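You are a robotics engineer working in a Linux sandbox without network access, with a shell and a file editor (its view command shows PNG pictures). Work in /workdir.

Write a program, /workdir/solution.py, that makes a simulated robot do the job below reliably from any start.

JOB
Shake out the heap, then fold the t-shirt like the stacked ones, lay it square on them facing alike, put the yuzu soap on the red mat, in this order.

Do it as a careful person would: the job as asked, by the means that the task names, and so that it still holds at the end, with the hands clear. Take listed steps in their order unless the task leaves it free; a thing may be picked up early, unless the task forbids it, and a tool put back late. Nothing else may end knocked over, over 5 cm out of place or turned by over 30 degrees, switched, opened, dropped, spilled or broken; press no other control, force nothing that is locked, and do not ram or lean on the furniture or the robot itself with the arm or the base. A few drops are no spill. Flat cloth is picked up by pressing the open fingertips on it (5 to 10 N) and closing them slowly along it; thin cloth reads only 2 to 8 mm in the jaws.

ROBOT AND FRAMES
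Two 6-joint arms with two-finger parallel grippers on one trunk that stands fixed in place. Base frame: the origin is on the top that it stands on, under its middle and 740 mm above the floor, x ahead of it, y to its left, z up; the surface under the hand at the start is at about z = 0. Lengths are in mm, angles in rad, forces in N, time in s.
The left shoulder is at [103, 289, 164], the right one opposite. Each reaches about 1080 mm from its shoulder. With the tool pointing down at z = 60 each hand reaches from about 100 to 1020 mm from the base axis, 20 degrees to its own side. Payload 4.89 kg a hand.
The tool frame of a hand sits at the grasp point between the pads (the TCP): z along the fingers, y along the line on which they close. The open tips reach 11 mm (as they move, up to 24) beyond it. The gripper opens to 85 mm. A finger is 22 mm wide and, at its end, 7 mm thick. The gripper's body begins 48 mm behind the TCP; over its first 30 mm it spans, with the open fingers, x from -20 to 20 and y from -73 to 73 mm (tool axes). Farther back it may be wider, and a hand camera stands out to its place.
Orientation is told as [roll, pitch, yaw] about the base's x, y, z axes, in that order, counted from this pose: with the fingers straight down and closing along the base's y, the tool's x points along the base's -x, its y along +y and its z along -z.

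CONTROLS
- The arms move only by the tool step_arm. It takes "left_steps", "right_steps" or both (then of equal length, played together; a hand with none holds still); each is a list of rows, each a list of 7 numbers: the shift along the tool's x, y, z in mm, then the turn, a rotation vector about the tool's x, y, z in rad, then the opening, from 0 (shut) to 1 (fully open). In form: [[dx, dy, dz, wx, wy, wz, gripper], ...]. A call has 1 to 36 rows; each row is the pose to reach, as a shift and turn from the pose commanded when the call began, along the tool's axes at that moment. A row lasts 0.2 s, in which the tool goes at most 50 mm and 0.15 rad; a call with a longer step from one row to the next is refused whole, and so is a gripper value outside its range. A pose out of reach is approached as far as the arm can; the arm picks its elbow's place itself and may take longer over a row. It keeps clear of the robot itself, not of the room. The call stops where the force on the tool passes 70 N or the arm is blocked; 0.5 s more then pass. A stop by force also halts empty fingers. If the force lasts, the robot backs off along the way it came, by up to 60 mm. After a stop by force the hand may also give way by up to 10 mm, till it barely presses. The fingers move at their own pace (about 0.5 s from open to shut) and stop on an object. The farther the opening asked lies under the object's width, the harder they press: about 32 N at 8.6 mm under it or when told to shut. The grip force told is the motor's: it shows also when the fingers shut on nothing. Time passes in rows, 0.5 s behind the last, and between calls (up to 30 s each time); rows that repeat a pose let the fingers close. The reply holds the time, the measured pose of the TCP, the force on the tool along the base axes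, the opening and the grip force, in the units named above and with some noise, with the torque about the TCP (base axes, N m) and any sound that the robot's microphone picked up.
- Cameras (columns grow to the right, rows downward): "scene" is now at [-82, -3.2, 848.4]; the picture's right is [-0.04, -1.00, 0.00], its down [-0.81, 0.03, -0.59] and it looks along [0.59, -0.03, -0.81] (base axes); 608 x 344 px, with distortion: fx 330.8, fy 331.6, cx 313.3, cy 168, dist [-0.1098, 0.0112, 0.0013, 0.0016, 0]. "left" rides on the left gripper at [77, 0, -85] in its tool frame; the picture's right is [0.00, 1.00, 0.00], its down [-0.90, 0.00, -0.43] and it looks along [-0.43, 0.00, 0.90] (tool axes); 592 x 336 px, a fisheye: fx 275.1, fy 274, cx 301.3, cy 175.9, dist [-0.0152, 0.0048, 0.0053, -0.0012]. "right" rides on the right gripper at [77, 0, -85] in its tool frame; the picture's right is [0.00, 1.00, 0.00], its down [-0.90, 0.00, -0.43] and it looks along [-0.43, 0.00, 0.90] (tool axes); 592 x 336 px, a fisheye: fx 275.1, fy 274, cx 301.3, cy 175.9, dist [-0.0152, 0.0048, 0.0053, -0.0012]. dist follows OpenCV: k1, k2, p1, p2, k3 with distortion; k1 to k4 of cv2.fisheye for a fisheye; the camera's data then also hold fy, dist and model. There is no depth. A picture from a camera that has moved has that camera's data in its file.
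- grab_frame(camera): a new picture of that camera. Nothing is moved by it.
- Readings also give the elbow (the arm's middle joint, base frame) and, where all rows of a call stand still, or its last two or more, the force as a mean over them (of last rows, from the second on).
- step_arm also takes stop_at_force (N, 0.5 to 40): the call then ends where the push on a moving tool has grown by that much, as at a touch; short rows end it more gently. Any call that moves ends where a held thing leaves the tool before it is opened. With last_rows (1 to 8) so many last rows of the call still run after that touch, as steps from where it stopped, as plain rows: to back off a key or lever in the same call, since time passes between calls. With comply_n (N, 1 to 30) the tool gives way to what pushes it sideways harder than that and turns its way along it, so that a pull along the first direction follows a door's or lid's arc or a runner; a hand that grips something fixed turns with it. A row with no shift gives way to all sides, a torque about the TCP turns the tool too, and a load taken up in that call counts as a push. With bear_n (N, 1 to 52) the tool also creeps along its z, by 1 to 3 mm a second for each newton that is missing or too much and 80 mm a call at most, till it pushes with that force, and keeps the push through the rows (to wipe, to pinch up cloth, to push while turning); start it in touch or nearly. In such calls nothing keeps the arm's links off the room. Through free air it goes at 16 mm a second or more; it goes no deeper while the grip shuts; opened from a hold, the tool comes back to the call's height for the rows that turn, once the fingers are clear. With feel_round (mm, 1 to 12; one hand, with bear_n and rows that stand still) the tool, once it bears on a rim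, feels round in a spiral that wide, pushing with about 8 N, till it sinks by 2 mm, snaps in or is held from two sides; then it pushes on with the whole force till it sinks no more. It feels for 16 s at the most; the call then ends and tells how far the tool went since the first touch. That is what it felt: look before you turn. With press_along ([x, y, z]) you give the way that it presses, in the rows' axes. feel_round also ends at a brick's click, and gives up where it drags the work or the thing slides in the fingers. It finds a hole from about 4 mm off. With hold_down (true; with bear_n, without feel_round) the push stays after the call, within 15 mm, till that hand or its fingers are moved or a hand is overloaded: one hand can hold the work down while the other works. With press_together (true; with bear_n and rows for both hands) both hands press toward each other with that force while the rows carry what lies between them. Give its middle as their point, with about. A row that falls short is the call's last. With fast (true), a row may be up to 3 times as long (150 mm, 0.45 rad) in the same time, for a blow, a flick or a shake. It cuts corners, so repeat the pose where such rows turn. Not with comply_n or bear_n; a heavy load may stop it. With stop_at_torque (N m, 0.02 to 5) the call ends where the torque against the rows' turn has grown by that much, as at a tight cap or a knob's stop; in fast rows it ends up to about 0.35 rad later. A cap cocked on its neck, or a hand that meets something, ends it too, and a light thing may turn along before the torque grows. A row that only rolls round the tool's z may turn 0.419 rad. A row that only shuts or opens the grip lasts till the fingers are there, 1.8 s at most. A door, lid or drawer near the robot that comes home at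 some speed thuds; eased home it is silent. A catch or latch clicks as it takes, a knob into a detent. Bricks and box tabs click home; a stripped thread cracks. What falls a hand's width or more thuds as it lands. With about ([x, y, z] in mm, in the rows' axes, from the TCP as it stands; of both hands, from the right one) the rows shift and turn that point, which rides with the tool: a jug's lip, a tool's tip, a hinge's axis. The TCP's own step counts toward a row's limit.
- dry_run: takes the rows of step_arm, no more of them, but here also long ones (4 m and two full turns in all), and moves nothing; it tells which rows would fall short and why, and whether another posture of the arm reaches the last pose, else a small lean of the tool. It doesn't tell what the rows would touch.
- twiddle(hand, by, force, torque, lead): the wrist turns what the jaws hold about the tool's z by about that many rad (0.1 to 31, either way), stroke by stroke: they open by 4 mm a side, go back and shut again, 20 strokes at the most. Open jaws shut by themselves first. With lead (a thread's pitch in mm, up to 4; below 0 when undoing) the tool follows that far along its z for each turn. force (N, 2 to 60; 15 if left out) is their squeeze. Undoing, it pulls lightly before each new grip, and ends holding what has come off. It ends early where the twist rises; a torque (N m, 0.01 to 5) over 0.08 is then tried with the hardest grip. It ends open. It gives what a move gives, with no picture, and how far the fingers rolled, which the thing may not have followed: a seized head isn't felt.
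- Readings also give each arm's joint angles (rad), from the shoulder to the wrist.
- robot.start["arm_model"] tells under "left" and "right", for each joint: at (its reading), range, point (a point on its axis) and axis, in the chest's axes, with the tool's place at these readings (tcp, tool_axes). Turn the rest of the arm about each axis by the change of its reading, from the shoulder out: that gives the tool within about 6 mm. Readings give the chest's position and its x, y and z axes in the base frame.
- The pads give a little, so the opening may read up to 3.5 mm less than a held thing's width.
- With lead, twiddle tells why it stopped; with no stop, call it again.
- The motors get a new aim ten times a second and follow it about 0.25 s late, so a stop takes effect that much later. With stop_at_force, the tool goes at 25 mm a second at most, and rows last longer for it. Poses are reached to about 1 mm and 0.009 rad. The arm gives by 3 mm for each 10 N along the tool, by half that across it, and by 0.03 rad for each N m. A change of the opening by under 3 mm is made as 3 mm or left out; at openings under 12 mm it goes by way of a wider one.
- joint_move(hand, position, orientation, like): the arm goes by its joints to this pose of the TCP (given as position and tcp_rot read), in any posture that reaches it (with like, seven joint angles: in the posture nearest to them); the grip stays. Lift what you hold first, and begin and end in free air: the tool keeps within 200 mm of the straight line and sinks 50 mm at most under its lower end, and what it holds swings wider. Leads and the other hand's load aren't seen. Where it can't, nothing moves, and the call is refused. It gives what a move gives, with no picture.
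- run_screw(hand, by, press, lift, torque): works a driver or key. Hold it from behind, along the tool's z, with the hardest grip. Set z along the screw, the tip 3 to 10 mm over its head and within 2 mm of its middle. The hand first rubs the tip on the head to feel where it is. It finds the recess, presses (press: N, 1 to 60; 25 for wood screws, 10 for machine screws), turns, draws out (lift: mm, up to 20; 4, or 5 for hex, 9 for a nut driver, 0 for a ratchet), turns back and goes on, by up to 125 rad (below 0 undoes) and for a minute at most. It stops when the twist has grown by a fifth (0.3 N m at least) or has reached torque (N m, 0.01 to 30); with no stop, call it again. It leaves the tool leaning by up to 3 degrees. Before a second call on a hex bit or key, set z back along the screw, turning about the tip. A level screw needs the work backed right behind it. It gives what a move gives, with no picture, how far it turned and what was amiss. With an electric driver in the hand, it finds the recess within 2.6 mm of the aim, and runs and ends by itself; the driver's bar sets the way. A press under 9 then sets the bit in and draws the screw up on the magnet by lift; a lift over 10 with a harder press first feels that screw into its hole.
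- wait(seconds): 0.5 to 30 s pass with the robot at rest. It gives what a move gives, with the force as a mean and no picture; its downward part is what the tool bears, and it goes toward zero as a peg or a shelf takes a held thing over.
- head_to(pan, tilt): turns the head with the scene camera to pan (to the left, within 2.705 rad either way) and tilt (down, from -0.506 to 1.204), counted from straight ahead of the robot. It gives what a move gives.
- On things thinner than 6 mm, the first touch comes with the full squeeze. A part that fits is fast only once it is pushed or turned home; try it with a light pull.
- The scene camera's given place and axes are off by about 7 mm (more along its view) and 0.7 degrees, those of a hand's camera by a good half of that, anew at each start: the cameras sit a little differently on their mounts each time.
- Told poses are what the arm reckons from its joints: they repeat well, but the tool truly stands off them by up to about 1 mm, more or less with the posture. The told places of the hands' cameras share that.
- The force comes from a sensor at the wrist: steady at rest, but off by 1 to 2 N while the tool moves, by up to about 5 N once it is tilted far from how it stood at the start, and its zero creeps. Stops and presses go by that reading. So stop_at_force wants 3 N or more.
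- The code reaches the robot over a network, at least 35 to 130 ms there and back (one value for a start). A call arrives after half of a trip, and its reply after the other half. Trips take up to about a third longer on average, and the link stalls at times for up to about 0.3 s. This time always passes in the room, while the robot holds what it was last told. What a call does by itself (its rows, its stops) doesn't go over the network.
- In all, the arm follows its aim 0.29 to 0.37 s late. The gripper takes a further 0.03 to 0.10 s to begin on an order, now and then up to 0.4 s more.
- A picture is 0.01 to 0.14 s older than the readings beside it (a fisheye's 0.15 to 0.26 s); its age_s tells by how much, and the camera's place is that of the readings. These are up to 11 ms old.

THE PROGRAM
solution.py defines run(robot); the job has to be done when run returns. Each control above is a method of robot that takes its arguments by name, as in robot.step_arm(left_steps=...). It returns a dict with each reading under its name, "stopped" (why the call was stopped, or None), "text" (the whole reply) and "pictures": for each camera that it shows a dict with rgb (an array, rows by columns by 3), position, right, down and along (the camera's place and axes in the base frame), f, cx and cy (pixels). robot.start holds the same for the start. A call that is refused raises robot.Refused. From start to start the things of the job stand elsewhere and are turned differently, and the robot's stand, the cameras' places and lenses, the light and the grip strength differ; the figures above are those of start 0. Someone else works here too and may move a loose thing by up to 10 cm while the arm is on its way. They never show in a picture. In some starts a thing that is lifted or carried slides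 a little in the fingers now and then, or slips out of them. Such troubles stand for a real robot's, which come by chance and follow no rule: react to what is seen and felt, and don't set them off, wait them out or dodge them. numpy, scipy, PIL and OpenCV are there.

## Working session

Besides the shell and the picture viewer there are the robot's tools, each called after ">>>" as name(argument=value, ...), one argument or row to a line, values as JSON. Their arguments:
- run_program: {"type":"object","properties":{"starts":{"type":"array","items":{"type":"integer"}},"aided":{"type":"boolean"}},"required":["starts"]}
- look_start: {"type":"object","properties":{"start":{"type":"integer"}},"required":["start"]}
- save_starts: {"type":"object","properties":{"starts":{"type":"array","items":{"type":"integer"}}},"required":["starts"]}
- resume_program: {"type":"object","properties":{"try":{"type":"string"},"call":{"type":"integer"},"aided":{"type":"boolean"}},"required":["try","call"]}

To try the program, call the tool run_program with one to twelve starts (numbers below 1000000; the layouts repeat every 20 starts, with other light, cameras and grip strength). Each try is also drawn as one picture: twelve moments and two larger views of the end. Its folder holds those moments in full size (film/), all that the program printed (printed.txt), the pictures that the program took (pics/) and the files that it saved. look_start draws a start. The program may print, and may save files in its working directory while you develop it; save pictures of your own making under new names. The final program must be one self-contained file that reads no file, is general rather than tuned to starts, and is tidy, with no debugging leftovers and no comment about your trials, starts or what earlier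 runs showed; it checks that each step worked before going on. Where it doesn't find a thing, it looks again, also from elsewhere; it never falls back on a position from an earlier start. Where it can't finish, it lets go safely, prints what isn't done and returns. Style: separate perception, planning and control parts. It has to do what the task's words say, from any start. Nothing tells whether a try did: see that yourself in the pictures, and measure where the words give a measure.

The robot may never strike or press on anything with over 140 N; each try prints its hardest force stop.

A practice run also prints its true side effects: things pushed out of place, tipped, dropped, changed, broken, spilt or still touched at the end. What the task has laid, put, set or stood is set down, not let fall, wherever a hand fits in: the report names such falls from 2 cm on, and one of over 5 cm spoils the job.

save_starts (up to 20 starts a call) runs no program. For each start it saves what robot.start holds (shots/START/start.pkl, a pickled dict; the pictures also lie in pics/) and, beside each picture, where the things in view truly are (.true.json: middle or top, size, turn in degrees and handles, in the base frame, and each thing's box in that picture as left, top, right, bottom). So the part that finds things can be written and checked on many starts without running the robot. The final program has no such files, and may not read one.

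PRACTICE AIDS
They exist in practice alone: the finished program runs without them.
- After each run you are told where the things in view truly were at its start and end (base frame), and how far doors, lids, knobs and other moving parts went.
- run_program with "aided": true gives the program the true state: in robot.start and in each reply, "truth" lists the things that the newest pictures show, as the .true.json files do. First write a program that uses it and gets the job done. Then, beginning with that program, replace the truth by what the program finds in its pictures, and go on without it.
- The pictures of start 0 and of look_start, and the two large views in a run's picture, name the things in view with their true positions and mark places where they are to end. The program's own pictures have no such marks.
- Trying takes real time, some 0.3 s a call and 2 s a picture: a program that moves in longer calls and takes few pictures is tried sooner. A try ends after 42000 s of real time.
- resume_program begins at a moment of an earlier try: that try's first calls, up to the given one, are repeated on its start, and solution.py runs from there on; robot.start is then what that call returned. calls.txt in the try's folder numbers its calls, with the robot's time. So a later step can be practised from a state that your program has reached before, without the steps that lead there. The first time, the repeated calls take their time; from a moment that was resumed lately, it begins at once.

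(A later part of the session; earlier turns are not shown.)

```bash
cd /workdir/dev; cat src/c_plan.py src/d_control.py; cat build_exp.sh
```

```text
# ---------------------------------------------------------------- planning

Goal = namedtuple("Goal", "tip yaw lean opening", defaults=(None,) * 4)
Goal.__doc__ = """A hand's pose. tip lies between the fingertips, as high as the lower one. At yaw 0 the jaws close
along y. lean is the way and the angle by which the tips are swung out. What is None stays as it is."""
Leg = namedtuple("Leg", "goals pace rows", defaults=(45.0, 1))
Leg.__doc__ = """A straight way to a goal for each hand named, at pace mm a row and in at least so many rows."""
Pinch = namedtuple("Pinch", "anchor outward sideways inset")
Pinch.__doc__ = """One finger presses on the anchor, inset from the cloth's edge; the other sweeps in from outward.
At a corner, sideways points to its second edge."""

CREEP, SLOW, STEADY, BRISK, QUICK = 12.0, 25.0, 45.0, 70.0, 110.0
UPRIGHT = vec(0, 0)
PINCH_OPENING = 46.0
INSET, CORNER_MARGIN = 27.0, 16.0
HOVER_Z = 90.0
LAYING_LEAN = 0.45

OUT_OF_VIEW = {LEFT: Goal(vec(400, 340, 400), 0.0, UPRIGHT, 30.0), RIGHT: Goal(vec(400, -130, 400), 0.0, UPRIGHT, 30.0)}
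ASIDE = {LEFT: Goal(vec(380, 610, 280), 0.0, UPRIGHT), RIGHT: Goal(vec(380, -330, 280), 0.0, UPRIGHT)}
HANGING_PLACE = vec(430, 110)
SOAP_REST = Box(vec(170, -200), heading(-0.9), 0.0, 0.0)


def rest(rows=2):
    return Leg({}, rows=rows)


def closing_yaw(hand, way):
    """The yaw at which the jaws close along a way, with the hand's camera turned from the other hand."""
    middle = -SIDE[hand] * np.pi / 4
    return middle + wrap(angle_of(way) - np.pi / 2 - middle, np.pi)


def tip_pinch(points, direction):
    end, outward = tip_of(points, direction)
    return Pinch(end - 31 * outward, outward, None, 31.0)


def corner_pinch(points, outward, sideways, inset=INSET, aim=None):
    """A pinch across the edge toward outward, at its corner toward sideways."""
    corner = points[np.argmax(points @ (outward + sideways if aim is None else aim))]
    guess = Pinch(corner - inset * outward - CORNER_MARGIN * sideways, outward, sideways, inset)
    return refit(guess, points) or guess


def refit(pinch, points):
    """The pinch where these points of the cloth put it; None if they show no such edge near it."""
    near = points[norm(points - pinch.anchor) < 75]
    if len(near) < 100:
        return None
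    if pinch.sideways is None:
        return tip_pinch(near, pinch.outward)
    anchor = pinch.anchor
    for way, gap in 2 * ((pinch.sideways, CORNER_MARGIN), (pinch.outward, pinch.inset)):
        reach = np.median(extent(near, anchor - 30 * way, way)) - 30
        anchor = anchor + way * (reach - gap if np.isfinite(reach) else 0)
    return pinch._replace(anchor=anchor) if norm(anchor - pinch.anchor) < 40 else None


def share_out(pinches, left_way=LEFTWARD):
    """Two pinches by hand: the left one takes that which lies farther along left_way."""
    return dict(zip(HANDS, sorted(pinches, key=lambda pinch: -pinch.anchor @ left_way)))


def over_pinches(pinches, z, opening=PINCH_OPENING):
    return {hand: Goal(at(pinch.anchor + pinch.outward * (opening / 2 + 1), z), closing_yaw(hand, pinch.outward),
                       UPRIGHT, opening) for hand, pinch in pinches.items()}


def closing_legs(pinches, z):
    """The jaws close while the finger on the anchor stays in its place."""
    return [Leg(over_pinches(pinches, z, opening)) for opening in np.linspace(PINCH_OPENING, 0, 8)[1:]]


def shifted(goals, by, opening=None):
    return {hand: Goal(goal.tip + by, opening=opening) for hand, goal in goals.items()}


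def shaking_legs(goals):
    return [Leg(shifted(goals, vec(swing, 0, -0.7 * abs(swing))), QUICK) for swing in (50, -50, 50, 0)]


def trailing_legs(hand, holds):
    """One hand lifts the shirt clear, shakes it and draws it out on the table; the other lets go and makes room."""
    other, side = OTHER[hand], SIDE[hand]
    top = {hand: Goal(vec(430, 100 - 240 * side, 690), 0.0, vec(0, -1.1 * side))}
    end = vec(430, 420, 120) if hand == LEFT else vec(430, -160, 170)
    return [Leg({hand: Goal(at(holds, 120)), other: Goal(opening=40.0)}, BRISK, 2),
            Leg({hand: Goal(at((holds + top[hand].tip[:2]) / 2, 400), 0.0, vec(0, -0.6 * side)), other: ASIDE[other]}, BRISK),
            Leg(top, BRISK), *shaking_legs(top), rest(1),
            Leg({hand: Goal(end, lean=vec(0, -0.5 * side)), other: OUT_OF_VIEW[other]}, 60.0), rest(1)]


class Span(namedtuple("Span", "width twists")):
    """Both hands on one edge: how far apart they are, and each one's yaw against the way that they face."""

    @classmethod
    def of(cls, goals):
        across = (goals[LEFT].tip - goals[RIGHT].tip)[:2]
        facing = angle_of(-left_of(across))
        return cls(norm(across), {hand: goals[hand].yaw - facing for hand in HANDS})

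    def goals(self, middle, z, forward=AHEAD, lean=0.0):
        """The hands side by side, their tips swung back by lean."""
        return {hand: Goal(at(middle + SIDE[hand] * self.width / 2 * left_of(forward), z),
                           angle_of(forward) + self.twists[hand], -lean * forward) for hand in HANDS}


def laying_legs(span, length, end, forward, floor=0.0, drag=30.0):
    """A cloth that hangs by length is laid forward, and dragged a little so that it ends taut."""
    return [Leg(span.goals(end - (length + drag) * forward, floor + length + 12, forward, 0.3), 55.0), rest(3),
            Leg(span.goals(end - 0.6 * drag * forward, floor + 22, forward, LAYING_LEAN), 40.0),
            Leg(span._replace(width=span.width - 4).goals(end, floor + 11, forward, LAYING_LEAN), CREEP)]


def turning_legs(span, length):
    """A hanging cloth is turned by a quarter and put down, so that the held edge lies ahead, free to be taken anew."""
    middle, forward = vec(455, 170), -LEFTWARD
    return [Leg(span.goals(middle, length + 25, heading(-np.pi / 4)), BRISK),
            Leg(span.goals(middle, length + 25, forward), BRISK),
            Leg(span.goals(middle - 10 * forward, 240, forward, 0.2), BRISK),
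            Leg(span.goals(middle + 195 * forward, 22, forward, LAYING_LEAN)),
            Leg(span._replace(width=span.width - 4).goals(middle + 215 * forward, 11, forward, LAYING_LEAN), CREEP)]


def leaving_legs(goals, forward):
    """The jaws open and draw off forward, so that the edge slides from them and falls flat."""
    return [Leg(shifted(goals, at(10 * forward, 0), 30.0), rows=2),
            Leg(shifted(goals, at(45 * forward, LEAVING_RISE)), 18.0),
            Leg({hand: Goal(goal.tip + at(35 * forward, 110), lean=UPRIGHT) for hand, goal in goals.items()}, BRISK)]


LEAVING_RISE = 14.0


def folding_legs(goals, radii, inward, z, rise):
    """Each hand swings inward over a fold line that lies its radius away, and comes down at height z."""
    steps = 8 if max(radii.values()) < 150 else 12
    return [Leg({hand: Goal(at(goal.tip[:2] + inward * radii[hand] * (1 - np.cos(np.pi * share)),
                               3 + (z - 3) * share + rise * radii[hand] * np.sin(np.pi * share)),
                            lean=-inward * LAYING_LEAN * share) for hand, goal in goals.items()})
            for share in np.arange(1, steps + 1) / steps]


def lifting_legs(span, middle, forward, length):
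    """A folded shirt is drawn up by one end without dragging the other."""
    return [Leg(span.goals(middle + forward * length * share, 5 + length * share ** 0.8, -forward if LIFT_BACK else forward), 35.0)
            for share in (0.1, 0.4, 0.7, 1.0)]


LIFT_BACK = True


def soap_route(stack, mat):
    """Places between the soap's rest and the mat, on a way that keeps it from over the stack."""
    before = -stack.length / 2 - 55
    return [stack.point(before, stack.width / 2), stack.point(before, stack.local(mat.centre)[1]), mat.centre]


# ----------------------------------------------------------------- control

FULL_OPENING, FINGER_WIDTH, FINGER_THICKNESS = 85.0, 22.0, 7.0
TCP_TO_WRIST = 242.0
NEAREST, FARTHEST, ARM_LENGTH, ARM_OFFSET, WRIST_OFFSET = 262.0, 905.0, 785.0, 127.0, 100.0
YAW_RANGE = 2.95
ROW_SHIFT, ROW_TURN, FAST_FACTOR, MOST_ROWS = 49.0, 0.145, 3.0, 36


def tool_axes(yaw=0.0, lean=UPRIGHT):
    upright = Rotation.from_euler("z", yaw).as_matrix() @ np.diag([-1.0, 1.0, -1.0])
    return Rotation.from_rotvec([lean[1], -lean[0], 0.0]).as_matrix() @ upright


def tip_reach(opening):
    """How far the fingertips reach beyond the TCP at this opening."""
    return np.sqrt(57.15 ** 2 - (opening / 2 - 5) ** 2) - 33.0


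def tcp_pose(goal):
    axes = tool_axes(goal.yaw, goal.lean)
    drop = abs(axes[2, 0]) * FINGER_WIDTH / 2 + abs(axes[2, 1]) * (goal.opening / 2 + FINGER_THICKNESS)
    return goal.tip + vec(0, 0, drop) - tip_reach(goal.opening) * axes[:, 2], axes


def within_reach(goal, foot, side):
    """The goal with the least change of lean and yaw that lets the arm on this foot get there."""
    def wrists(leans):
        angles = norm(leans)[:, None]
        along = np.hstack([leans * np.sinc(angles / np.pi), -np.cos(angles)])
        return goal.tip - (TCP_TO_WRIST + tip_reach(goal.opening)) * along - foot

    def excess(leans):
        wrist = wrists(leans)
        farthest = np.hypot(WRIST_OFFSET + np.sqrt(np.maximum(ARM_LENGTH ** 2 - wrist[:, 2] ** 2, 0)), ARM_OFFSET)
        radius = norm(wrist[:, :2])
        return radius - np.clip(radius, NEAREST, np.minimum(farthest, FARTHEST))

    helpful = unit(goal.tip[:2] - foot[:2]) * np.sign(excess(goal.lean[None])[0])
    leans = goal.lean * np.linspace(1, 0 if goal.lean @ helpful < 0 else 1, 40)[:, None]
    pitch = heading(goal.yaw)    # leaning this way keeps both fingertips level
    way = unit(0.8 * pitch * (pitch @ helpful) + 0.2 * helpful)
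    leans = np.vstack([leans, leans[-1] + way * np.linspace(0, 0.9, 90)[:, None]])
    lean = leans[np.argmin(abs(excess(leans)))]
    wrist = wrists(lean[None])[0, :2]
    swing = angle_of(wrist) + side * np.arcsin(min(ARM_OFFSET / norm(wrist), 1))
    return goal._replace(lean=lean, yaw=np.clip(goal.yaw, swing - YAW_RANGE, swing + YAW_RANGE))


class Arms:
    """Moves both hands along legs and keeps the newest readings."""

    def __init__(self, robot):
        self.robot = robot
        self.reading = robot.start
        self.feet = {hand: self.links(hand)[1] for hand in HANDS}
        self.sent = {hand: self._measured(hand) for hand in HANDS}
        self.aim = {}
        for hand, (position, axes) in self.sent.items():
            opening = min(self.opening(hand), FULL_OPENING)
            self.aim[hand] = Goal(position + tip_reach(opening) * axes[:, 2], angle_of(-axes[:2, 0]), UPRIGHT, opening)

    def time(self):
        return self.reading["time_s"]

    def opening(self, hand):
        return float(self.reading[hand + "_gripper_width"])

    def links(self, hand):
        """Points along an arm, from its foot to the TCP, as a chain of straight links."""
        model = self.robot.start["arm_model"][hand]
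        turn, shift = np.eye(3), vec(*self.reading["chest position"])
        points = []
        for point, axis, zero, now in zip(model["point"], model["axis"], model["at"], self.reading[hand + "_joint angles"]):
            points.append(turn @ point + shift)
            step = Rotation.from_rotvec(turn @ axis * (now - zero)).as_matrix()
            turn, shift = step @ turn, step @ (shift - points[-1]) + points[-1]
        foot, shoulder, _, elbow, wrist, knuckle, _ = points
        inward = shoulder - foot
        position, axes = self._measured(hand)
        return [at(foot, 0), foot, foot + 1.15 * inward, shoulder, elbow + inward, elbow, wrist, knuckle,
                position - TCP_TO_WRIST * axes[:, 2], position]

    def picture(self, camera):
        return self.robot.grab_frame(camera=camera)["pictures"][camera]

    def turn_head(self, pan, tilt):
        self.reading = self.robot.head_to(pan=pan, tilt=tilt)

    def move(self, *legs, **options):
        """Follows the legs. Tells whether a touch that was asked for ended them; any other stop is a failure."""
        fast = max(leg.pace for leg in legs) > STEADY
        path = self._path(legs, FAST_FACTOR if fast else 1.0)
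        if fast:
            options["fast"] = True
        for indices in np.array_split(np.arange(len(path)), -(-len(path) // MOST_ROWS)):
            rows = path[indices[0]:indices[-1] + 1]
            self.reading = self.robot.step_arm(**self._steps(rows), **options)
            stopped = self.reading["stopped"]
            missed = max([self._update_aim(hand, rows, "bear_n" in options) for hand in rows[0]])
            if stopped and "stop_at_force" in options and "as was asked" in stopped:
                return True
            if stopped or missed > 25:
                raise Failed(stopped or "a hand did not get where it was sent")
        return False

    def _measured(self, hand):
        turn = Rotation.from_euler("xyz", self.reading[hand + "_tcp_rot"]).as_matrix()
        return vec(*self.reading[hand + "_position"]), turn @ tool_axes()

    def _row(self, hand, start, end, share):
        goal = Goal(*(a + share * (b - a) for a, b in zip(start, end)))
        return goal, tcp_pose(within_reach(goal, self.feet[hand], SIDE[hand]))

    def _path(self, legs, factor):
        """For each row, the goal and the TCP's pose of each hand that the legs name."""
        hands = [hand for hand in HANDS if any(hand in leg.goals for leg in legs)] or HANDS
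        path = [{hand: (self.aim[hand], self.sent[hand]) for hand in hands}]
        for leg in legs:
            start = {hand: path[-1][hand][0] for hand in hands}
            end = {hand: Goal(*(old if new is None else new for old, new in zip(goal, leg.goals.get(hand, Goal()))))
                   for hand, goal in start.items()}
            need = max(max(norm(end[h].tip - start[h].tip),
                           330 * np.hypot(end[h].yaw - start[h].yaw, norm(end[h].lean - start[h].lean))) for h in hands)
            count = max(leg.rows, int(np.ceil(need / leg.pace)))
            for share in np.arange(1, count + 1) / count:
                path += self._bridge(path[-1], {h: self._row(h, start[h], end[h], share) for h in hands}, factor)
        return path[1:]

    @staticmethod
    def _bridge(before, after, factor):
        """The row after, led in by as many rows as the limits on a row's step ask for."""
        steps = {hand: (position - before[hand][1][0], Rotation.from_matrix(before[hand][1][1].T @ axes).as_rotvec())
                 for hand, (_, (position, axes)) in after.items()}
        need = max(max(norm(shift) / ROW_SHIFT, norm(turn) / ROW_TURN) for shift, turn in steps.values())
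        count = int(need / factor) + 1
        return [{hand: (after[hand][0], (before[hand][1][0] + share * shift,
                                         before[hand][1][1] @ Rotation.from_rotvec(share * turn).as_matrix()))
                 for hand, (shift, turn) in steps.items()} for share in np.arange(1, count + 1) / count]

    def _steps(self, rows):
        steps = {}
        for hand in rows[0]:
            origin, frame = self.sent[hand]
            steps[hand + "_steps"] = [
                [*(frame.T @ (position - origin)).tolist(), *Rotation.from_matrix(frame.T @ axes).as_rotvec().tolist(),
                 float(np.clip(goal.opening / FULL_OPENING, 0, 1))] for goal, (position, axes) in (row[hand] for row in rows)]
        return steps

    def _update_aim(self, hand, rows, crept):
        """Notes where the hand now stands commanded, and tells by how much it missed its last row."""
        measured = self._measured(hand)
        goal, pose = rows[-1][hand]
        missed = norm(measured[0] - pose[0])
        if self.reading["stopped"]:
            goal, pose = min((row[hand] for row in rows), key=lambda row: norm(measured[0] - row[1][0]))
        cut_short = self.reading["stopped"] or missed > 25 or "short" in self.reading["text"].split("time_s")[0]
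        at_ease = (len(rows) > 1 and norm(pose[0] - rows[-2][hand][1][0]) < 0.5
                   and norm(vec(*self.reading[hand + "_ft_force"])) < 3)
        if cut_short or crept:
            goal = goal._replace(tip=goal.tip + measured[0] - pose[0])
        self.aim[hand], self.sent[hand] = goal, measured if cut_short or crept or at_ease else pose
        return missed


cd /workdir
python3 - "$@" <<'P'
import pickle,sys
S=[]
for i in range(20):
    s=pickle.load(open(f'shots/{i}/start.pkl','rb'));S.append(s['left_position']+s['right_position'])
t=''.join(open('dev/src/'+f+'.py').read() for f in sys.argv[1:])
open('solution.py','w').write(t.replace('%STARTS%',str(S)))
P
```

```bash
cd /workdir/dev; ls -la . old/src005; cat mock.py; cat tl.py; cat pv.py
```

```text
.:
total 5400
drwxr-xr-x  5 agent agent    4096 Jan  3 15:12 .
drwxr-xr-x  8 agent agent    4096 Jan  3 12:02 ..
-rw-r--r--  1 agent agent 2691546 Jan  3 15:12 a.png
-rw-r--r--  1 agent agent 2730319 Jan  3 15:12 b.png
-rw-r--r--  1 agent agent     305 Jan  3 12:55 build_exp.sh
-rw-r--r--  1 agent agent    1916 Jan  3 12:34 caps.py
-rw-r--r--  1 agent agent    2447 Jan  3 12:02 e.py
-rw-r--r--  1 agent agent    1713 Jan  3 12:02 kin.py
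-rw-r--r--  1 agent agent     209 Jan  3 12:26 ld.py
-rw-r--r--  1 agent agent    5609 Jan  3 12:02 lib0.py
-rw-r--r--  1 agent agent     105 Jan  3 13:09 m0.txt
-rw-r--r--  1 agent agent     105 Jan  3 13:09 m1.txt
-rw-r--r--  1 agent agent   13983 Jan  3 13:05 mock.py
drwxr-xr-x 14 agent agent    4096 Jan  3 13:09 mockout
-rw-r--r--  1 agent agent     793 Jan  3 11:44 mont.py
drwxr-xr-x  3 agent agent    4096 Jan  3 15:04 old
-rw-r--r--  1 agent agent    1448 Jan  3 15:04 pv.py
drwxr-xr-x  2 agent agent    4096 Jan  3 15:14 src
-rw-r--r--  1 agent agent     756 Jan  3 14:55 t.py
-rw-r--r--  1 agent agent    1674 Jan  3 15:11 t1.py
-rw-r--r--  1 agent agent     745 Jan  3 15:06 t2.py
-rw-r--r--  1 agent agent     842 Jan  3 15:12 t3.py
-rw-r--r--  1 agent agent    1136 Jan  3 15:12 tl.py

old/src005:
total 40
drwxr-xr-x 2 agent agent  4096 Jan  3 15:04 .
drwxr-xr-x 3 agent agent  4096 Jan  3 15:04 ..
-rw-r--r-- 1 agent agent  3794 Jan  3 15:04 a_base.py
-rw-r--r-- 1 agent agent  1881 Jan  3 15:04 b_see.py
-rw-r--r-- 1 agent agent  5147 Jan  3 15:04 c_control.py
-rw-r--r-- 1 agent agent 14313 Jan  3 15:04 x_exp.py
"""cheap stand-in for the robot: ideal arms + single layer PBD cloth"""
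import sys,pickle,json,time,os,numpy as np,cv2,scipy.sparse as sp
sys.path.insert(0,'/workdir/dev')
from scipy.spatial.transform import Rotation as Rot
from scipy.spatial import Delaunay
import kin,caps
from lib0 import project as proj,rpy,R0,ext
HALF=np.array([(-235,0),(-235,175),(48,175),(50,222),(140,268),(207,150),(235,60),(222,0)],float)
POLY=np.vstack([HALF,HALF[-2:0:-1]*[1,-1]])
class Refused(Exception):pass
class Cloth:
    def __init__(s):
        b=[]
        for p,q in zip(POLY,np.roll(POLY,-1,0)):
            n=max(1,int(round(np.linalg.norm(q-p)/24)));b+=[p+(q-p)*i/n for i in range(n)]
        P32=POLY.astype(np.float32)
        for i,x in enumerate(np.arange(-214,235,21)):
            for y in np.arange(-288+12*(i%2),290,24):
                if cv2.pointPolygonTest(P32,(float(x),float(y)),True)>13:b.append((x,y))
        s.uv=np.array(b);T=Delaunay(s.uv).simplices
        s.T=T=np.array([t for t in T if cv2.pointPolygonTest(P32,tuple(map(float,s.uv[t].mean(0))),True)>1])
        E={}
        for t in T:
            for k in range(3):E.setdefault(tuple(sorted((t[k],t[(k+1)%3]))),[]).append(t[(k+2)%3])
        e=list(E);bend=[v for v in E.values() if len(v)==2]
        s.e=np.array(e+bend);s.k=np.r_[np.full(len(e),.27),np.full(len(bend),.0012)]
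        m=len(s.e);s.D=sp.csr_matrix((np.r_[np.ones(m),-np.ones(m)],(np.r_[np.arange(m),np.arange(m)],np.r_[s.e[:,0],s.e[:,1]])));s.Dt=s.D.T.tocsr()
        s.L=np.linalg.norm(s.D@s.uv,axis=1);s.x=np.c_[s.uv,np.zeros(len(s.uv))];s.v=s.x*0;s.stamp=np.zeros(len(s.x));s.t=0
        s.key=[np.linalg.norm(s.uv-p,axis=1).argmin() for p in[(-235,175),(-235,-175),(140,-268),(140,268),(222,0)]]
    def step(s,dur,pins,floor):
        if not pins and np.abs(s.v).max()<4:return
        n=int(dur/0.00125);dt=dur/n;x,v=s.x,s.v;fl=floor(x);st=[x[i].copy() for i,_ in pins]
        for it in range(n):
            v[:,2]-=9810*dt;v*=1-2.5*dt;y=x+v*dt
            for _ in range(2):
                d=s.D@y;l=np.sqrt((d*d).sum(1))+1e-9;y-=s.Dt@(d*(s.k*(1-s.L/l))[:,None])
                for (i,p),a in zip(pins,st):y[i]=a+(p-a)*(it+1)/n
            pen=np.maximum(fl-y[:,2],0);y[:,2]+=np.minimum(pen,.3);sl=y[:,:2]-x[:,:2]
            y[:,:2]-=sl*np.minimum(1,.7*np.minimum(pen,.02)/(np.sqrt((sl*sl).sum(1))+1e-9))[:,None]
            v=(y-x)/dt;x=y
        s.x,s.v=x,v;s.t+=dur;s.stamp[x[:,2]>fl+8]=s.t
class Robot:
    Refused=Refused
    def __init__(s,n,out=None,state='heap',slip=0.,miss=0.,seed=0):
        s.rng=np.random.default_rng(n+1000*seed);s.out=out;s.k=0;s.t=0;s.slip=slip;s.miss=miss;s.log=[]
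        st=pickle.load(open(f'/workdir/shots/{n%20}/start.pkl','rb'));s.st=st;T={}
        for c in['scene','left','right']:
            for t in json.load(open(f'/workdir/shots/{n%20}/pics/000_{c}.true.json'))['things']:T[t['name']]=t
        s.soap=np.array(T['yuzu soap']['centre']);s.soapR=Rot.from_euler('z',T['yuzu soap']['yaw'],degrees=True).as_matrix();s.soapheld=None
        a=np.radians(T['red mat']['yaw']);s.U=np.array([[np.cos(a),np.sin(a)],[-np.sin(a),np.cos(a)]]);s.mat=np.array(T['red mat']['top'][:2])
        s.P={h:np.array(st[h+'_position']) for h in('left','right')};s.R={h:rpy(*st[h+'_tcp_rot']) for h in s.P};s.g={h:1. for h in s.P};s.hold={h:None for h in s.P}
        s.q={h:kin.ik(h,s.P[h],s.R[h],kin.q0(h))[0] for h in s.P};s.head=list(st['head pan, tilt']);s.F={h:np.zeros(3) for h in s.P}
        s.c=c=Cloth();ctr=np.array(T['blue t-shirt']['centre'][:2])
        if state=='heap':
            c.x=c.x@Rot.from_euler('z',s.rng.uniform(0,6.3)).as_matrix().T+[*ctr,0];i=np.array([s.rng.integers(len(c.x))]);p=c.x[i].copy()
            for k in range(30):c.step(.1,[(i,p+(np.r_[ctr,650]-p)*min(1,k/15))],lambda x:0*x[:,0])
            for k in range(26):c.step(.1,[(i,np.array([[*(ctr+25*np.array([np.cos(k*.7),np.sin(k*.7)])),650-k*25]]))],lambda x:0*x[:,0])
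            for k in range(8):c.step(.1,[],lambda x:0*x[:,0])
            c.x[:,:2]+=ctr-c.x[:,:2].mean(0)
        else:
            cx,cy,deg,up=state;c.x=(c.x*[1,1 if up else -1,1])@Rot.from_euler('z',deg,degrees=True).as_matrix().T+[cx,cy,0]
        c.v*=0
        s.start=s.read();s.start['arm_model']=kin.AM;s.start['pictures']={k:s.render(k) for k in('scene','left','right')}
    def rect(s,u,v,a,b):return np.array([s.mat+np.array([u+i*a/2,v+j*b/2])@s.U for i,j in[(1,1),(1,-1),(-1,-1),(-1,1)]])
    def floor(s,x):
        q=(x[:,:2]-s.mat)@s.U.T
        return np.where((abs(q[:,0]+178)<110)&(abs(q[:,1])<122),46.,0.)
    def read(s,stopped=None,note=''):
        r={'stopped':stopped,'text':note+'time_s','time_s':round(s.t,1),'pictures':{},'chest position':[0,0,164.],'head pan, tilt':s.head}
        for h in s.P:
            w=85*s.g[h]
            if s.hold[h] is not None:w=max(w,5.)
            if s.soapheld and s.soapheld[0]==h:w=37.
            q=s.q[h];r.update({h+'_position':s.P[h].tolist(),h+'_tcp_rot':Rot.from_matrix(s.R[h]@R0).as_euler('xyz').tolist(),h+'_gripper_width':w,h+'_grip_force':30. if s.g[h]<.05 else 0.,h+'_ft_force':s.F[h].tolist(),h+'_joint angles':[q[0],q[1],0,*q[2:]]})
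        K=np.round(s.c.x[s.c.key]).tolist()
        r['truth']=[{'name':'blue t-shirt','centre':s.c.x.mean(0).tolist(),'own_corners':K[:4],'neck':K[4],'lies_open':0},{'name':'yuzu soap','centre':s.soap.tolist(),'yaw':np.degrees(np.arctan2(s.soapR[1,0],s.soapR[0,0]))},{'name':'red mat','top':[*s.mat,6],'yaw':np.degrees(np.arctan2(s.U[0,1],s.U[0,0]))}]
        return r
    def tension(s):
        if any(v is None for v in s.hold.values()):return 0
        a,b=s.hold['left'][0],s.hold['right'][0]
        return max(0,np.linalg.norm(s.P['left']-s.P['right'])-np.linalg.norm(s.c.uv[a].mean(0)-s.c.uv[b].mean(0)))*.8
    def sim(s,dur):
        s.t+=dur;pins=[(v[0],s.P[h]+v[1]@s.R[h].T) for h,v in s.hold.items() if v is not None]
        s.c.step(dur,pins,s.floor)
        if s.soapheld:h,p,R=s.soapheld;s.soap=s.P[h]+s.R[h]@p;s.soapR=s.R[h]@R
    def poses(s,k):
        out={}
        for h in s.P:
            if k.get(h+'_steps'):out[h]=[(s.P[h]+s.R[h]@np.array(r[:3]),s.R[h]@Rot.from_rotvec(r[3:6]).as_matrix(),r[6]) for r in k[h+'_steps']]
        return out
    def dry_run(s,**k):
        W=s.poses(k);cur={h:(s.P[h],s.R[h]) for h in s.P};q=dict(s.q);s.t+=.1
        for i in range(len(next(iter(W.values())))):
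            n=4;new=dict(cur)
            for j in range(1,n+1):
                for h in W:
                    P,R=cur[h];new[h]=(P+(W[h][i][0]-P)*j/n,R@Rot.from_rotvec(Rot.from_matrix(R.T@W[h][i][1]).as_rotvec()*j/n).as_matrix())
                    q[h],e,a=kin.ik(h,*new[h],q[h])
                    if e>3 or a>.03:return{'text':h+' hand would fall short'}
                if caps.clear(new)<0:return{'text':'hand would fall short'}
            cur=new
        return{'text':'ok'}
    def step_arm(s,fast=False,stop_at_force=None,bear_n=None,**k):
        W=s.poses(k);n=len(next(iter(W.values())));m=3 if fast else 1;stop=None;note=''
        if not 1<=n<=36 or any(len(w)!=n for w in W.values()) or (fast and bear_n):raise Refused('rows')
        for h,w in W.items():
            last=(s.P[h],s.R[h])
            for p,R,g in w:
                if np.linalg.norm(p-last[0])>50*m or Rot.from_matrix(last[1].T@R).magnitude()>.15*m or not 0<=g<=1:raise Refused('row steps farther than a row can')
                last=(p,R)
        worst=99
        for i in range(n):
            sub=max(1,int(max(np.linalg.norm(W[h][i][0]-s.P[h]) for h in W)/5)) if stop_at_force else 1;A=dict(s.P)
            for j in range(1,sub+1):
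                for h in W:
                    p,R,g=W[h][i];p=A[h]+(p-A[h])*j/sub;low=ext(85*g)*-R[2,2]+s.floor(p[None])[0]
                    if s.soapheld and s.soapheld[0]==h:low=max(low,s.P[h][2]-s.soap[2]+12+(6 if np.linalg.norm(p[:2]-s.mat)<60 else 0))
                    if bear_n:p=np.r_[p[:2],low]
                    s.F[h]=np.array([0,0,max(0,low-p[2])*3.3])
                    if s.F[h][2]>40:s.log.append(f'PRESS {h} {s.F[h][2]:.0f} t={s.t:.0f}')
                    if stop_at_force and s.F[h][2]>0:stop='force'
                    s.q[h],e,a=kin.ik(h,p,R,s.q[h])
                    if e>4 or a>.05:s.log.append(f'SHORT {h} {np.round(p)} {e:.0f} t={s.t:.0f}');p,R=kin.fk(h,s.q[h])[:2];note='short '
                    s.P[h],s.R[h]=p,R;tip=p+R[:,2]*20
                    if g<.1<=s.g[h] and s.rng.random()>=s.miss:
                        d=(s.c.x-tip)@R;i_=np.where((abs(d[:,0])<17)&(abs(d[:,1])<20)&(abs(d[:,2])<45))[0]
                        if len(i_):s.hold[h]=(i_,((s.c.x[i_]-p)@R)*[1,.7,0]+[0,0,20])
                    if g*85<38<=s.g[h]*85 and np.linalg.norm((s.soap-p)[:2])<20 and p[2]<s.soap[2]+32:s.soapheld=(h,R.T@(s.soap-p)*[1,0,1],R.T@s.soapR)
                    if g*85>38 and s.soapheld and s.soapheld[0]==h:s.soapheld=None;s.soap[2]=12+(6 if np.linalg.norm(p[:2]-s.mat)<60 else 0)
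                    if g>.15:s.hold[h]=None
                    s.g[h]=g
                    if s.hold[h] is not None and p[2]>100 and s.rng.random()<s.slip:s.hold[h]=None;stop='a held thing left the tool';s.log.append(f'slip t={s.t:.0f}')
                f=s.tension()
                if f>0:u=(s.P['left']-s.P['right']);u/=np.linalg.norm(u);s.F['left']=-f*u;s.F['right']=f*u
                if f>25:s.log.append(f'TENSION {f:.0f} t={s.t:.0f}')
                if stop_at_force and f>stop_at_force:stop='force'
                s.sim(.2)
                if stop:break
            c=caps.clear({h:(s.P[h],s.R[h]) for h in s.P})
            if c<worst:worst=c;where={h:np.round(s.P[h]).tolist() for h in s.P}
            if stop:break
        if worst<3:s.log.append(f'CLEARANCE {worst:.0f} {where} t={s.t:.0f}')
        s.sim(.3);s.sim(.3);return s.read(stop,note)
    def wait(s,seconds):s.sim(seconds);return s.read()
    def head_to(s,pan,tilt):s.head=[pan,tilt];s.sim(1.);return s.read()
    def grab_frame(s,camera):
        s.t+=.1;return{'pictures':{camera:s.render(camera)},'truth':s.read()['truth']}
    def render(s,cam):
        c={k:v for k,v in s.st['pictures'][cam].items() if k!='rgb'}
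        if cam=='scene':
            M=Rot.from_euler('yz',[s.head[1],s.head[0]]).as_matrix();c.update(right=-M[:,1],down=-M[:,2],along=M[:,0])
        else:
            R=s.R[cam];c.update(position=s.P[cam]+R@[77,0,-85],right=R[:,1],down=R@[-.903,0,-.43],along=R@[-.43,0,.903])
        H,W=s.st['pictures'][cam]['rgb'].shape[:2];im=np.full((H,W,3),(45,14,10),np.uint8)
        def poly(P,col,n=1):
            P=np.asarray(P,float)
            if n>1:P=np.vstack([p+(q-p)*np.arange(n)[:,None]/n for p,q in zip(P,np.roll(P,-1,0))])
            uv=proj(c,P);uv=uv[uv[:,0]!=-99] if n>1 else uv
            if len(uv)>2 and (n>1 or (uv!=-99).all()):cv2.fillPoly(im,[np.round(uv*8).astype(np.int32)],col,cv2.LINE_8,3)
        z=lambda P,h:np.c_[P,np.full(len(P),h)]
        if cam=='scene' or c['position'][2]>300:
            im2=im.copy();gx,gy=np.meshgrid(np.arange(-100,770,3.),np.arange(-750,590,3.));uv=proj(c,np.dstack([gx,gy,0*gx])).reshape(-1,2).round().astype(int);ok=(uv[:,0]>=0)&(uv[:,0]<W)&(uv[:,1]>=0)&(uv[:,1]<H)
            m=np.zeros((H,W),np.uint8);m[uv[ok,1],uv[ok,0]]=1;im[cv2.morphologyEx(m,cv2.MORPH_CLOSE,np.ones((5,5)))>0]=(160,118,80)
        else:im[:]=(160,118,80)
        poly(z(s.rect(-123,0,360,310),10),(48,34,28),20);poly(z(s.rect(0,0,90,120),6),(215,62,50),10)
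        poly(z(s.rect(-178,0,215,244),42),(82,120,155),20)
        th=np.linspace(0,6.28,24);poly(z(s.mat+(np.c_[np.cos(th),np.sin(th)]*45+[-178,-35])@s.U,46),(250,240,212))
        B=np.array([[i*29,j*19,k*12] for i in(1,-1) for j in(1,-1) for k in(1,-1)])@s.soapR.T+s.soap;uv=proj(c,B)
        if (uv!=-99).all():cv2.fillConvexPoly(im,cv2.convexHull(np.round(uv*8).astype(np.int32)),(235,175,50),8,3);poly(np.array([[23,13,12],[23,-13,12],[-23,-13,12],[-23,13,12]])@s.soapR.T+s.soap,(250,240,212))
        C=s.c;X=C.x[C.T];N=np.cross(X[:,1]-X[:,0],X[:,2]-X[:,0]);N/=np.linalg.norm(N,axis=1)[:,None]+1e-9;ctr=X.mean(1)
        front=(N*(c['position']-ctr)).sum(1)>0;pr=np.linalg.norm(C.uv[C.T].mean(1)-[83,0],axis=1)<45;UV=proj(c,X)
        for i in np.argsort(np.maximum(ctr[:,2]-s.floor(ctr),8)+C.stamp[C.T].mean(1)*1e-3):
            if (UV[i]!=-99).all():cv2.fillConvexPoly(im,np.round(UV[i]*8).astype(np.int32),tuple((np.array((250,240,212) if front[i] and pr[i] else (82,120,155))*(.65+.35*abs(N[i,2]))).tolist()),8,3)
        for h in s.P:
            a=caps.aik(h,s.P[h],s.R[h])
            for k,(p,q,r) in enumerate(a['caps'] if a else []):
                if h==cam and k>5:continue
                for t in np.linspace(0,1,16):
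                    m=p+(q-p)*t;uv=proj(c,m);d=np.linalg.norm(m-c['position'])
                    if uv[0]!=-99:cv2.circle(im,tuple(uv.astype(int).tolist()),int(r/d*c['f']),(150,195,210) if k in(1,3,5) else (60,55,52),-1)
        if cam!='scene':
            for k in(1,-1):
                y=k*(s.g[cam]*42.5+3.5);e=ext(85*s.g[cam])
                uv=proj(c,s.P[cam]+np.array([[i*11,y+j*3.5,zz] for i in(1,-1) for j in(1,-1) for zz in(e,-40)])@s.R[cam].T);cv2.fillConvexPoly(im,cv2.convexHull(uv[uv[:,0]!=-99].astype(np.int32)),(55,50,45))
        im=np.clip(cv2.GaussianBlur(im,(0,0),.7)+s.rng.normal(0,2,im.shape),0,255).astype(np.uint8);c['rgb']=im
        if s.out and cam=='scene':s.k+=1;cv2.imwrite(f'{s.out}/{s.k:03d}_{cam}.png',im[...,::-1])
        return c
def go(n,file='/workdir/solution.py',**k):
    import runpy,shutil
    out=f'/workdir/dev/mockout/{n}';shutil.rmtree(out,ignore_errors=True);os.makedirs(out);os.chdir(out)
    r=Robot(n,out,**k);t=time.time()
    try:runpy.run_path(file)['run'](r)
    finally:
        r.render('scene');print('mock',n,'sim %.0f real %.0f'%(r.t,time.time()-t));L=r.log;print('\n'.join([l for i,l in enumerate(L) if i==0 or l[:5]!=L[i-1][:5] or int(l.split('t=')[1])-int(L[i-1].split('t=')[1])>3][:12]))
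    return r
if __name__=='__main__':
    for n in sys.argv[1:]:go(int(n))
import glob,pickle,json,sys
exec(open('/workdir/dev/src/a_base.py').read()+open('/workdir/dev/src/b_see.py').read())
from mont import mont
np.set_printoptions(precision=1,suppress=True,linewidth=200)
load=lambda f:pickle.load(open(f,'rb'))
files=lambda p:sorted(glob.glob('/workdir/runs/'+p+'.pkl'),key=lambda f:(len(f.split('/')[-2]),f))
name=lambda f:f.split('_start')[1][:-4]
def cloth_of(d):
    v=View(d['pic'],TABLE,TABLE.lifted(CLOTH_Z),d['links']);y=TABLE.points[...,1];x=TABLE.points[...,0]
    r=[c for c in v.cloths((x<830)&(x>110)&(y<560)) if TABLE.points[c][:,1].mean()>-200]
    return v,(r or v.cloths((y>-200)&(x>110)))[0]
G=Grid((130,-250),(830,550),2.)
def canvas(d,G=G):
    px=project(d['pic'],G.lifted(CLOTH_Z)).astype(np.float32);return cv2.remap(d['pic']['rgb'],px[...,0],px[...,1],cv2.INTER_LINEAR)[::-1,::-1,::-1].copy()
def uv(p,G=G): return tuple(np.round((np.array(G.shape)-1-(p-G.low)/G.cell)[::-1]).astype(int).tolist())
def dot(im,p,c,r=3,G=G): cv2.circle(im,uv(p,G),r,c,1)
def line(im,p,q,c,G=G): cv2.line(im,uv(p,G),uv(q,G),c,1)
def poly(im,P,c,G=G): [line(im,p,q,c,G) for p,q in zip(P,np.roll(P,1,0))]
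"""pv.py out cols scale [plan] patterns...  montage of pickled pictures"""
import sys,glob,pickle,cv2,numpy as np
sys.path.insert(0,'/workdir/dev')
from mont import mont
exec(open('/workdir/dev/old/src005/a_base.py').read()+open('/workdir/dev/old/src005/b_see.py').read())
def load(f): return pickle.load(open(f,'rb'))
def show(f,plan=None,marks=True):
    d=load(f);p=d['pic'];t=d['truth'].get('blue t-shirt') if d.get('truth') else None
    K=np.array(t['own_corners']+[t['neck']],float) if t and marks else []
    if plan is None:
        im=p['rgb'][...,::-1].copy();uv=project(p,K) if len(K) else []
    else:
        im,ok=plan_view(p,plan,5);im=(im*ok[...,None])[::-1,::-1,::-1].astype(np.uint8).copy()
        uv=(np.array(plan.shape)-1-(K[:,:2]-plan.low)/plan.cell)[:,::-1] if len(K) else []
    for k,q in enumerate(uv):
        if abs(q).max()<900: cv2.circle(im,tuple(np.round(q).astype(int).tolist()),3,[(0,0,255),(0,255,0),(255,0,255),(0,255,255),(255,255,255)][k],1)
    return im
if __name__=='__main__':
    out,cols,scale,*pats=sys.argv[1:];plan=None
    if pats[0].startswith('plan'):
        v=[float(q) for q in pats[0].split(':')[1:]] or [150,-250,800,500,1.5];plan=Grid(v[:2],v[2:4],v[4]);pats=pats[1:]
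    fs=[f for p in pats for f in sorted(glob.glob('/workdir/runs/'+p+'.pkl'),key=lambda f:(len(f.split('/')[-2]),f))]
    mont([show(f,plan) for f in fs],out,int(cols),float(scale),[f.split('_start')[1][:-4] for f in fs])
```

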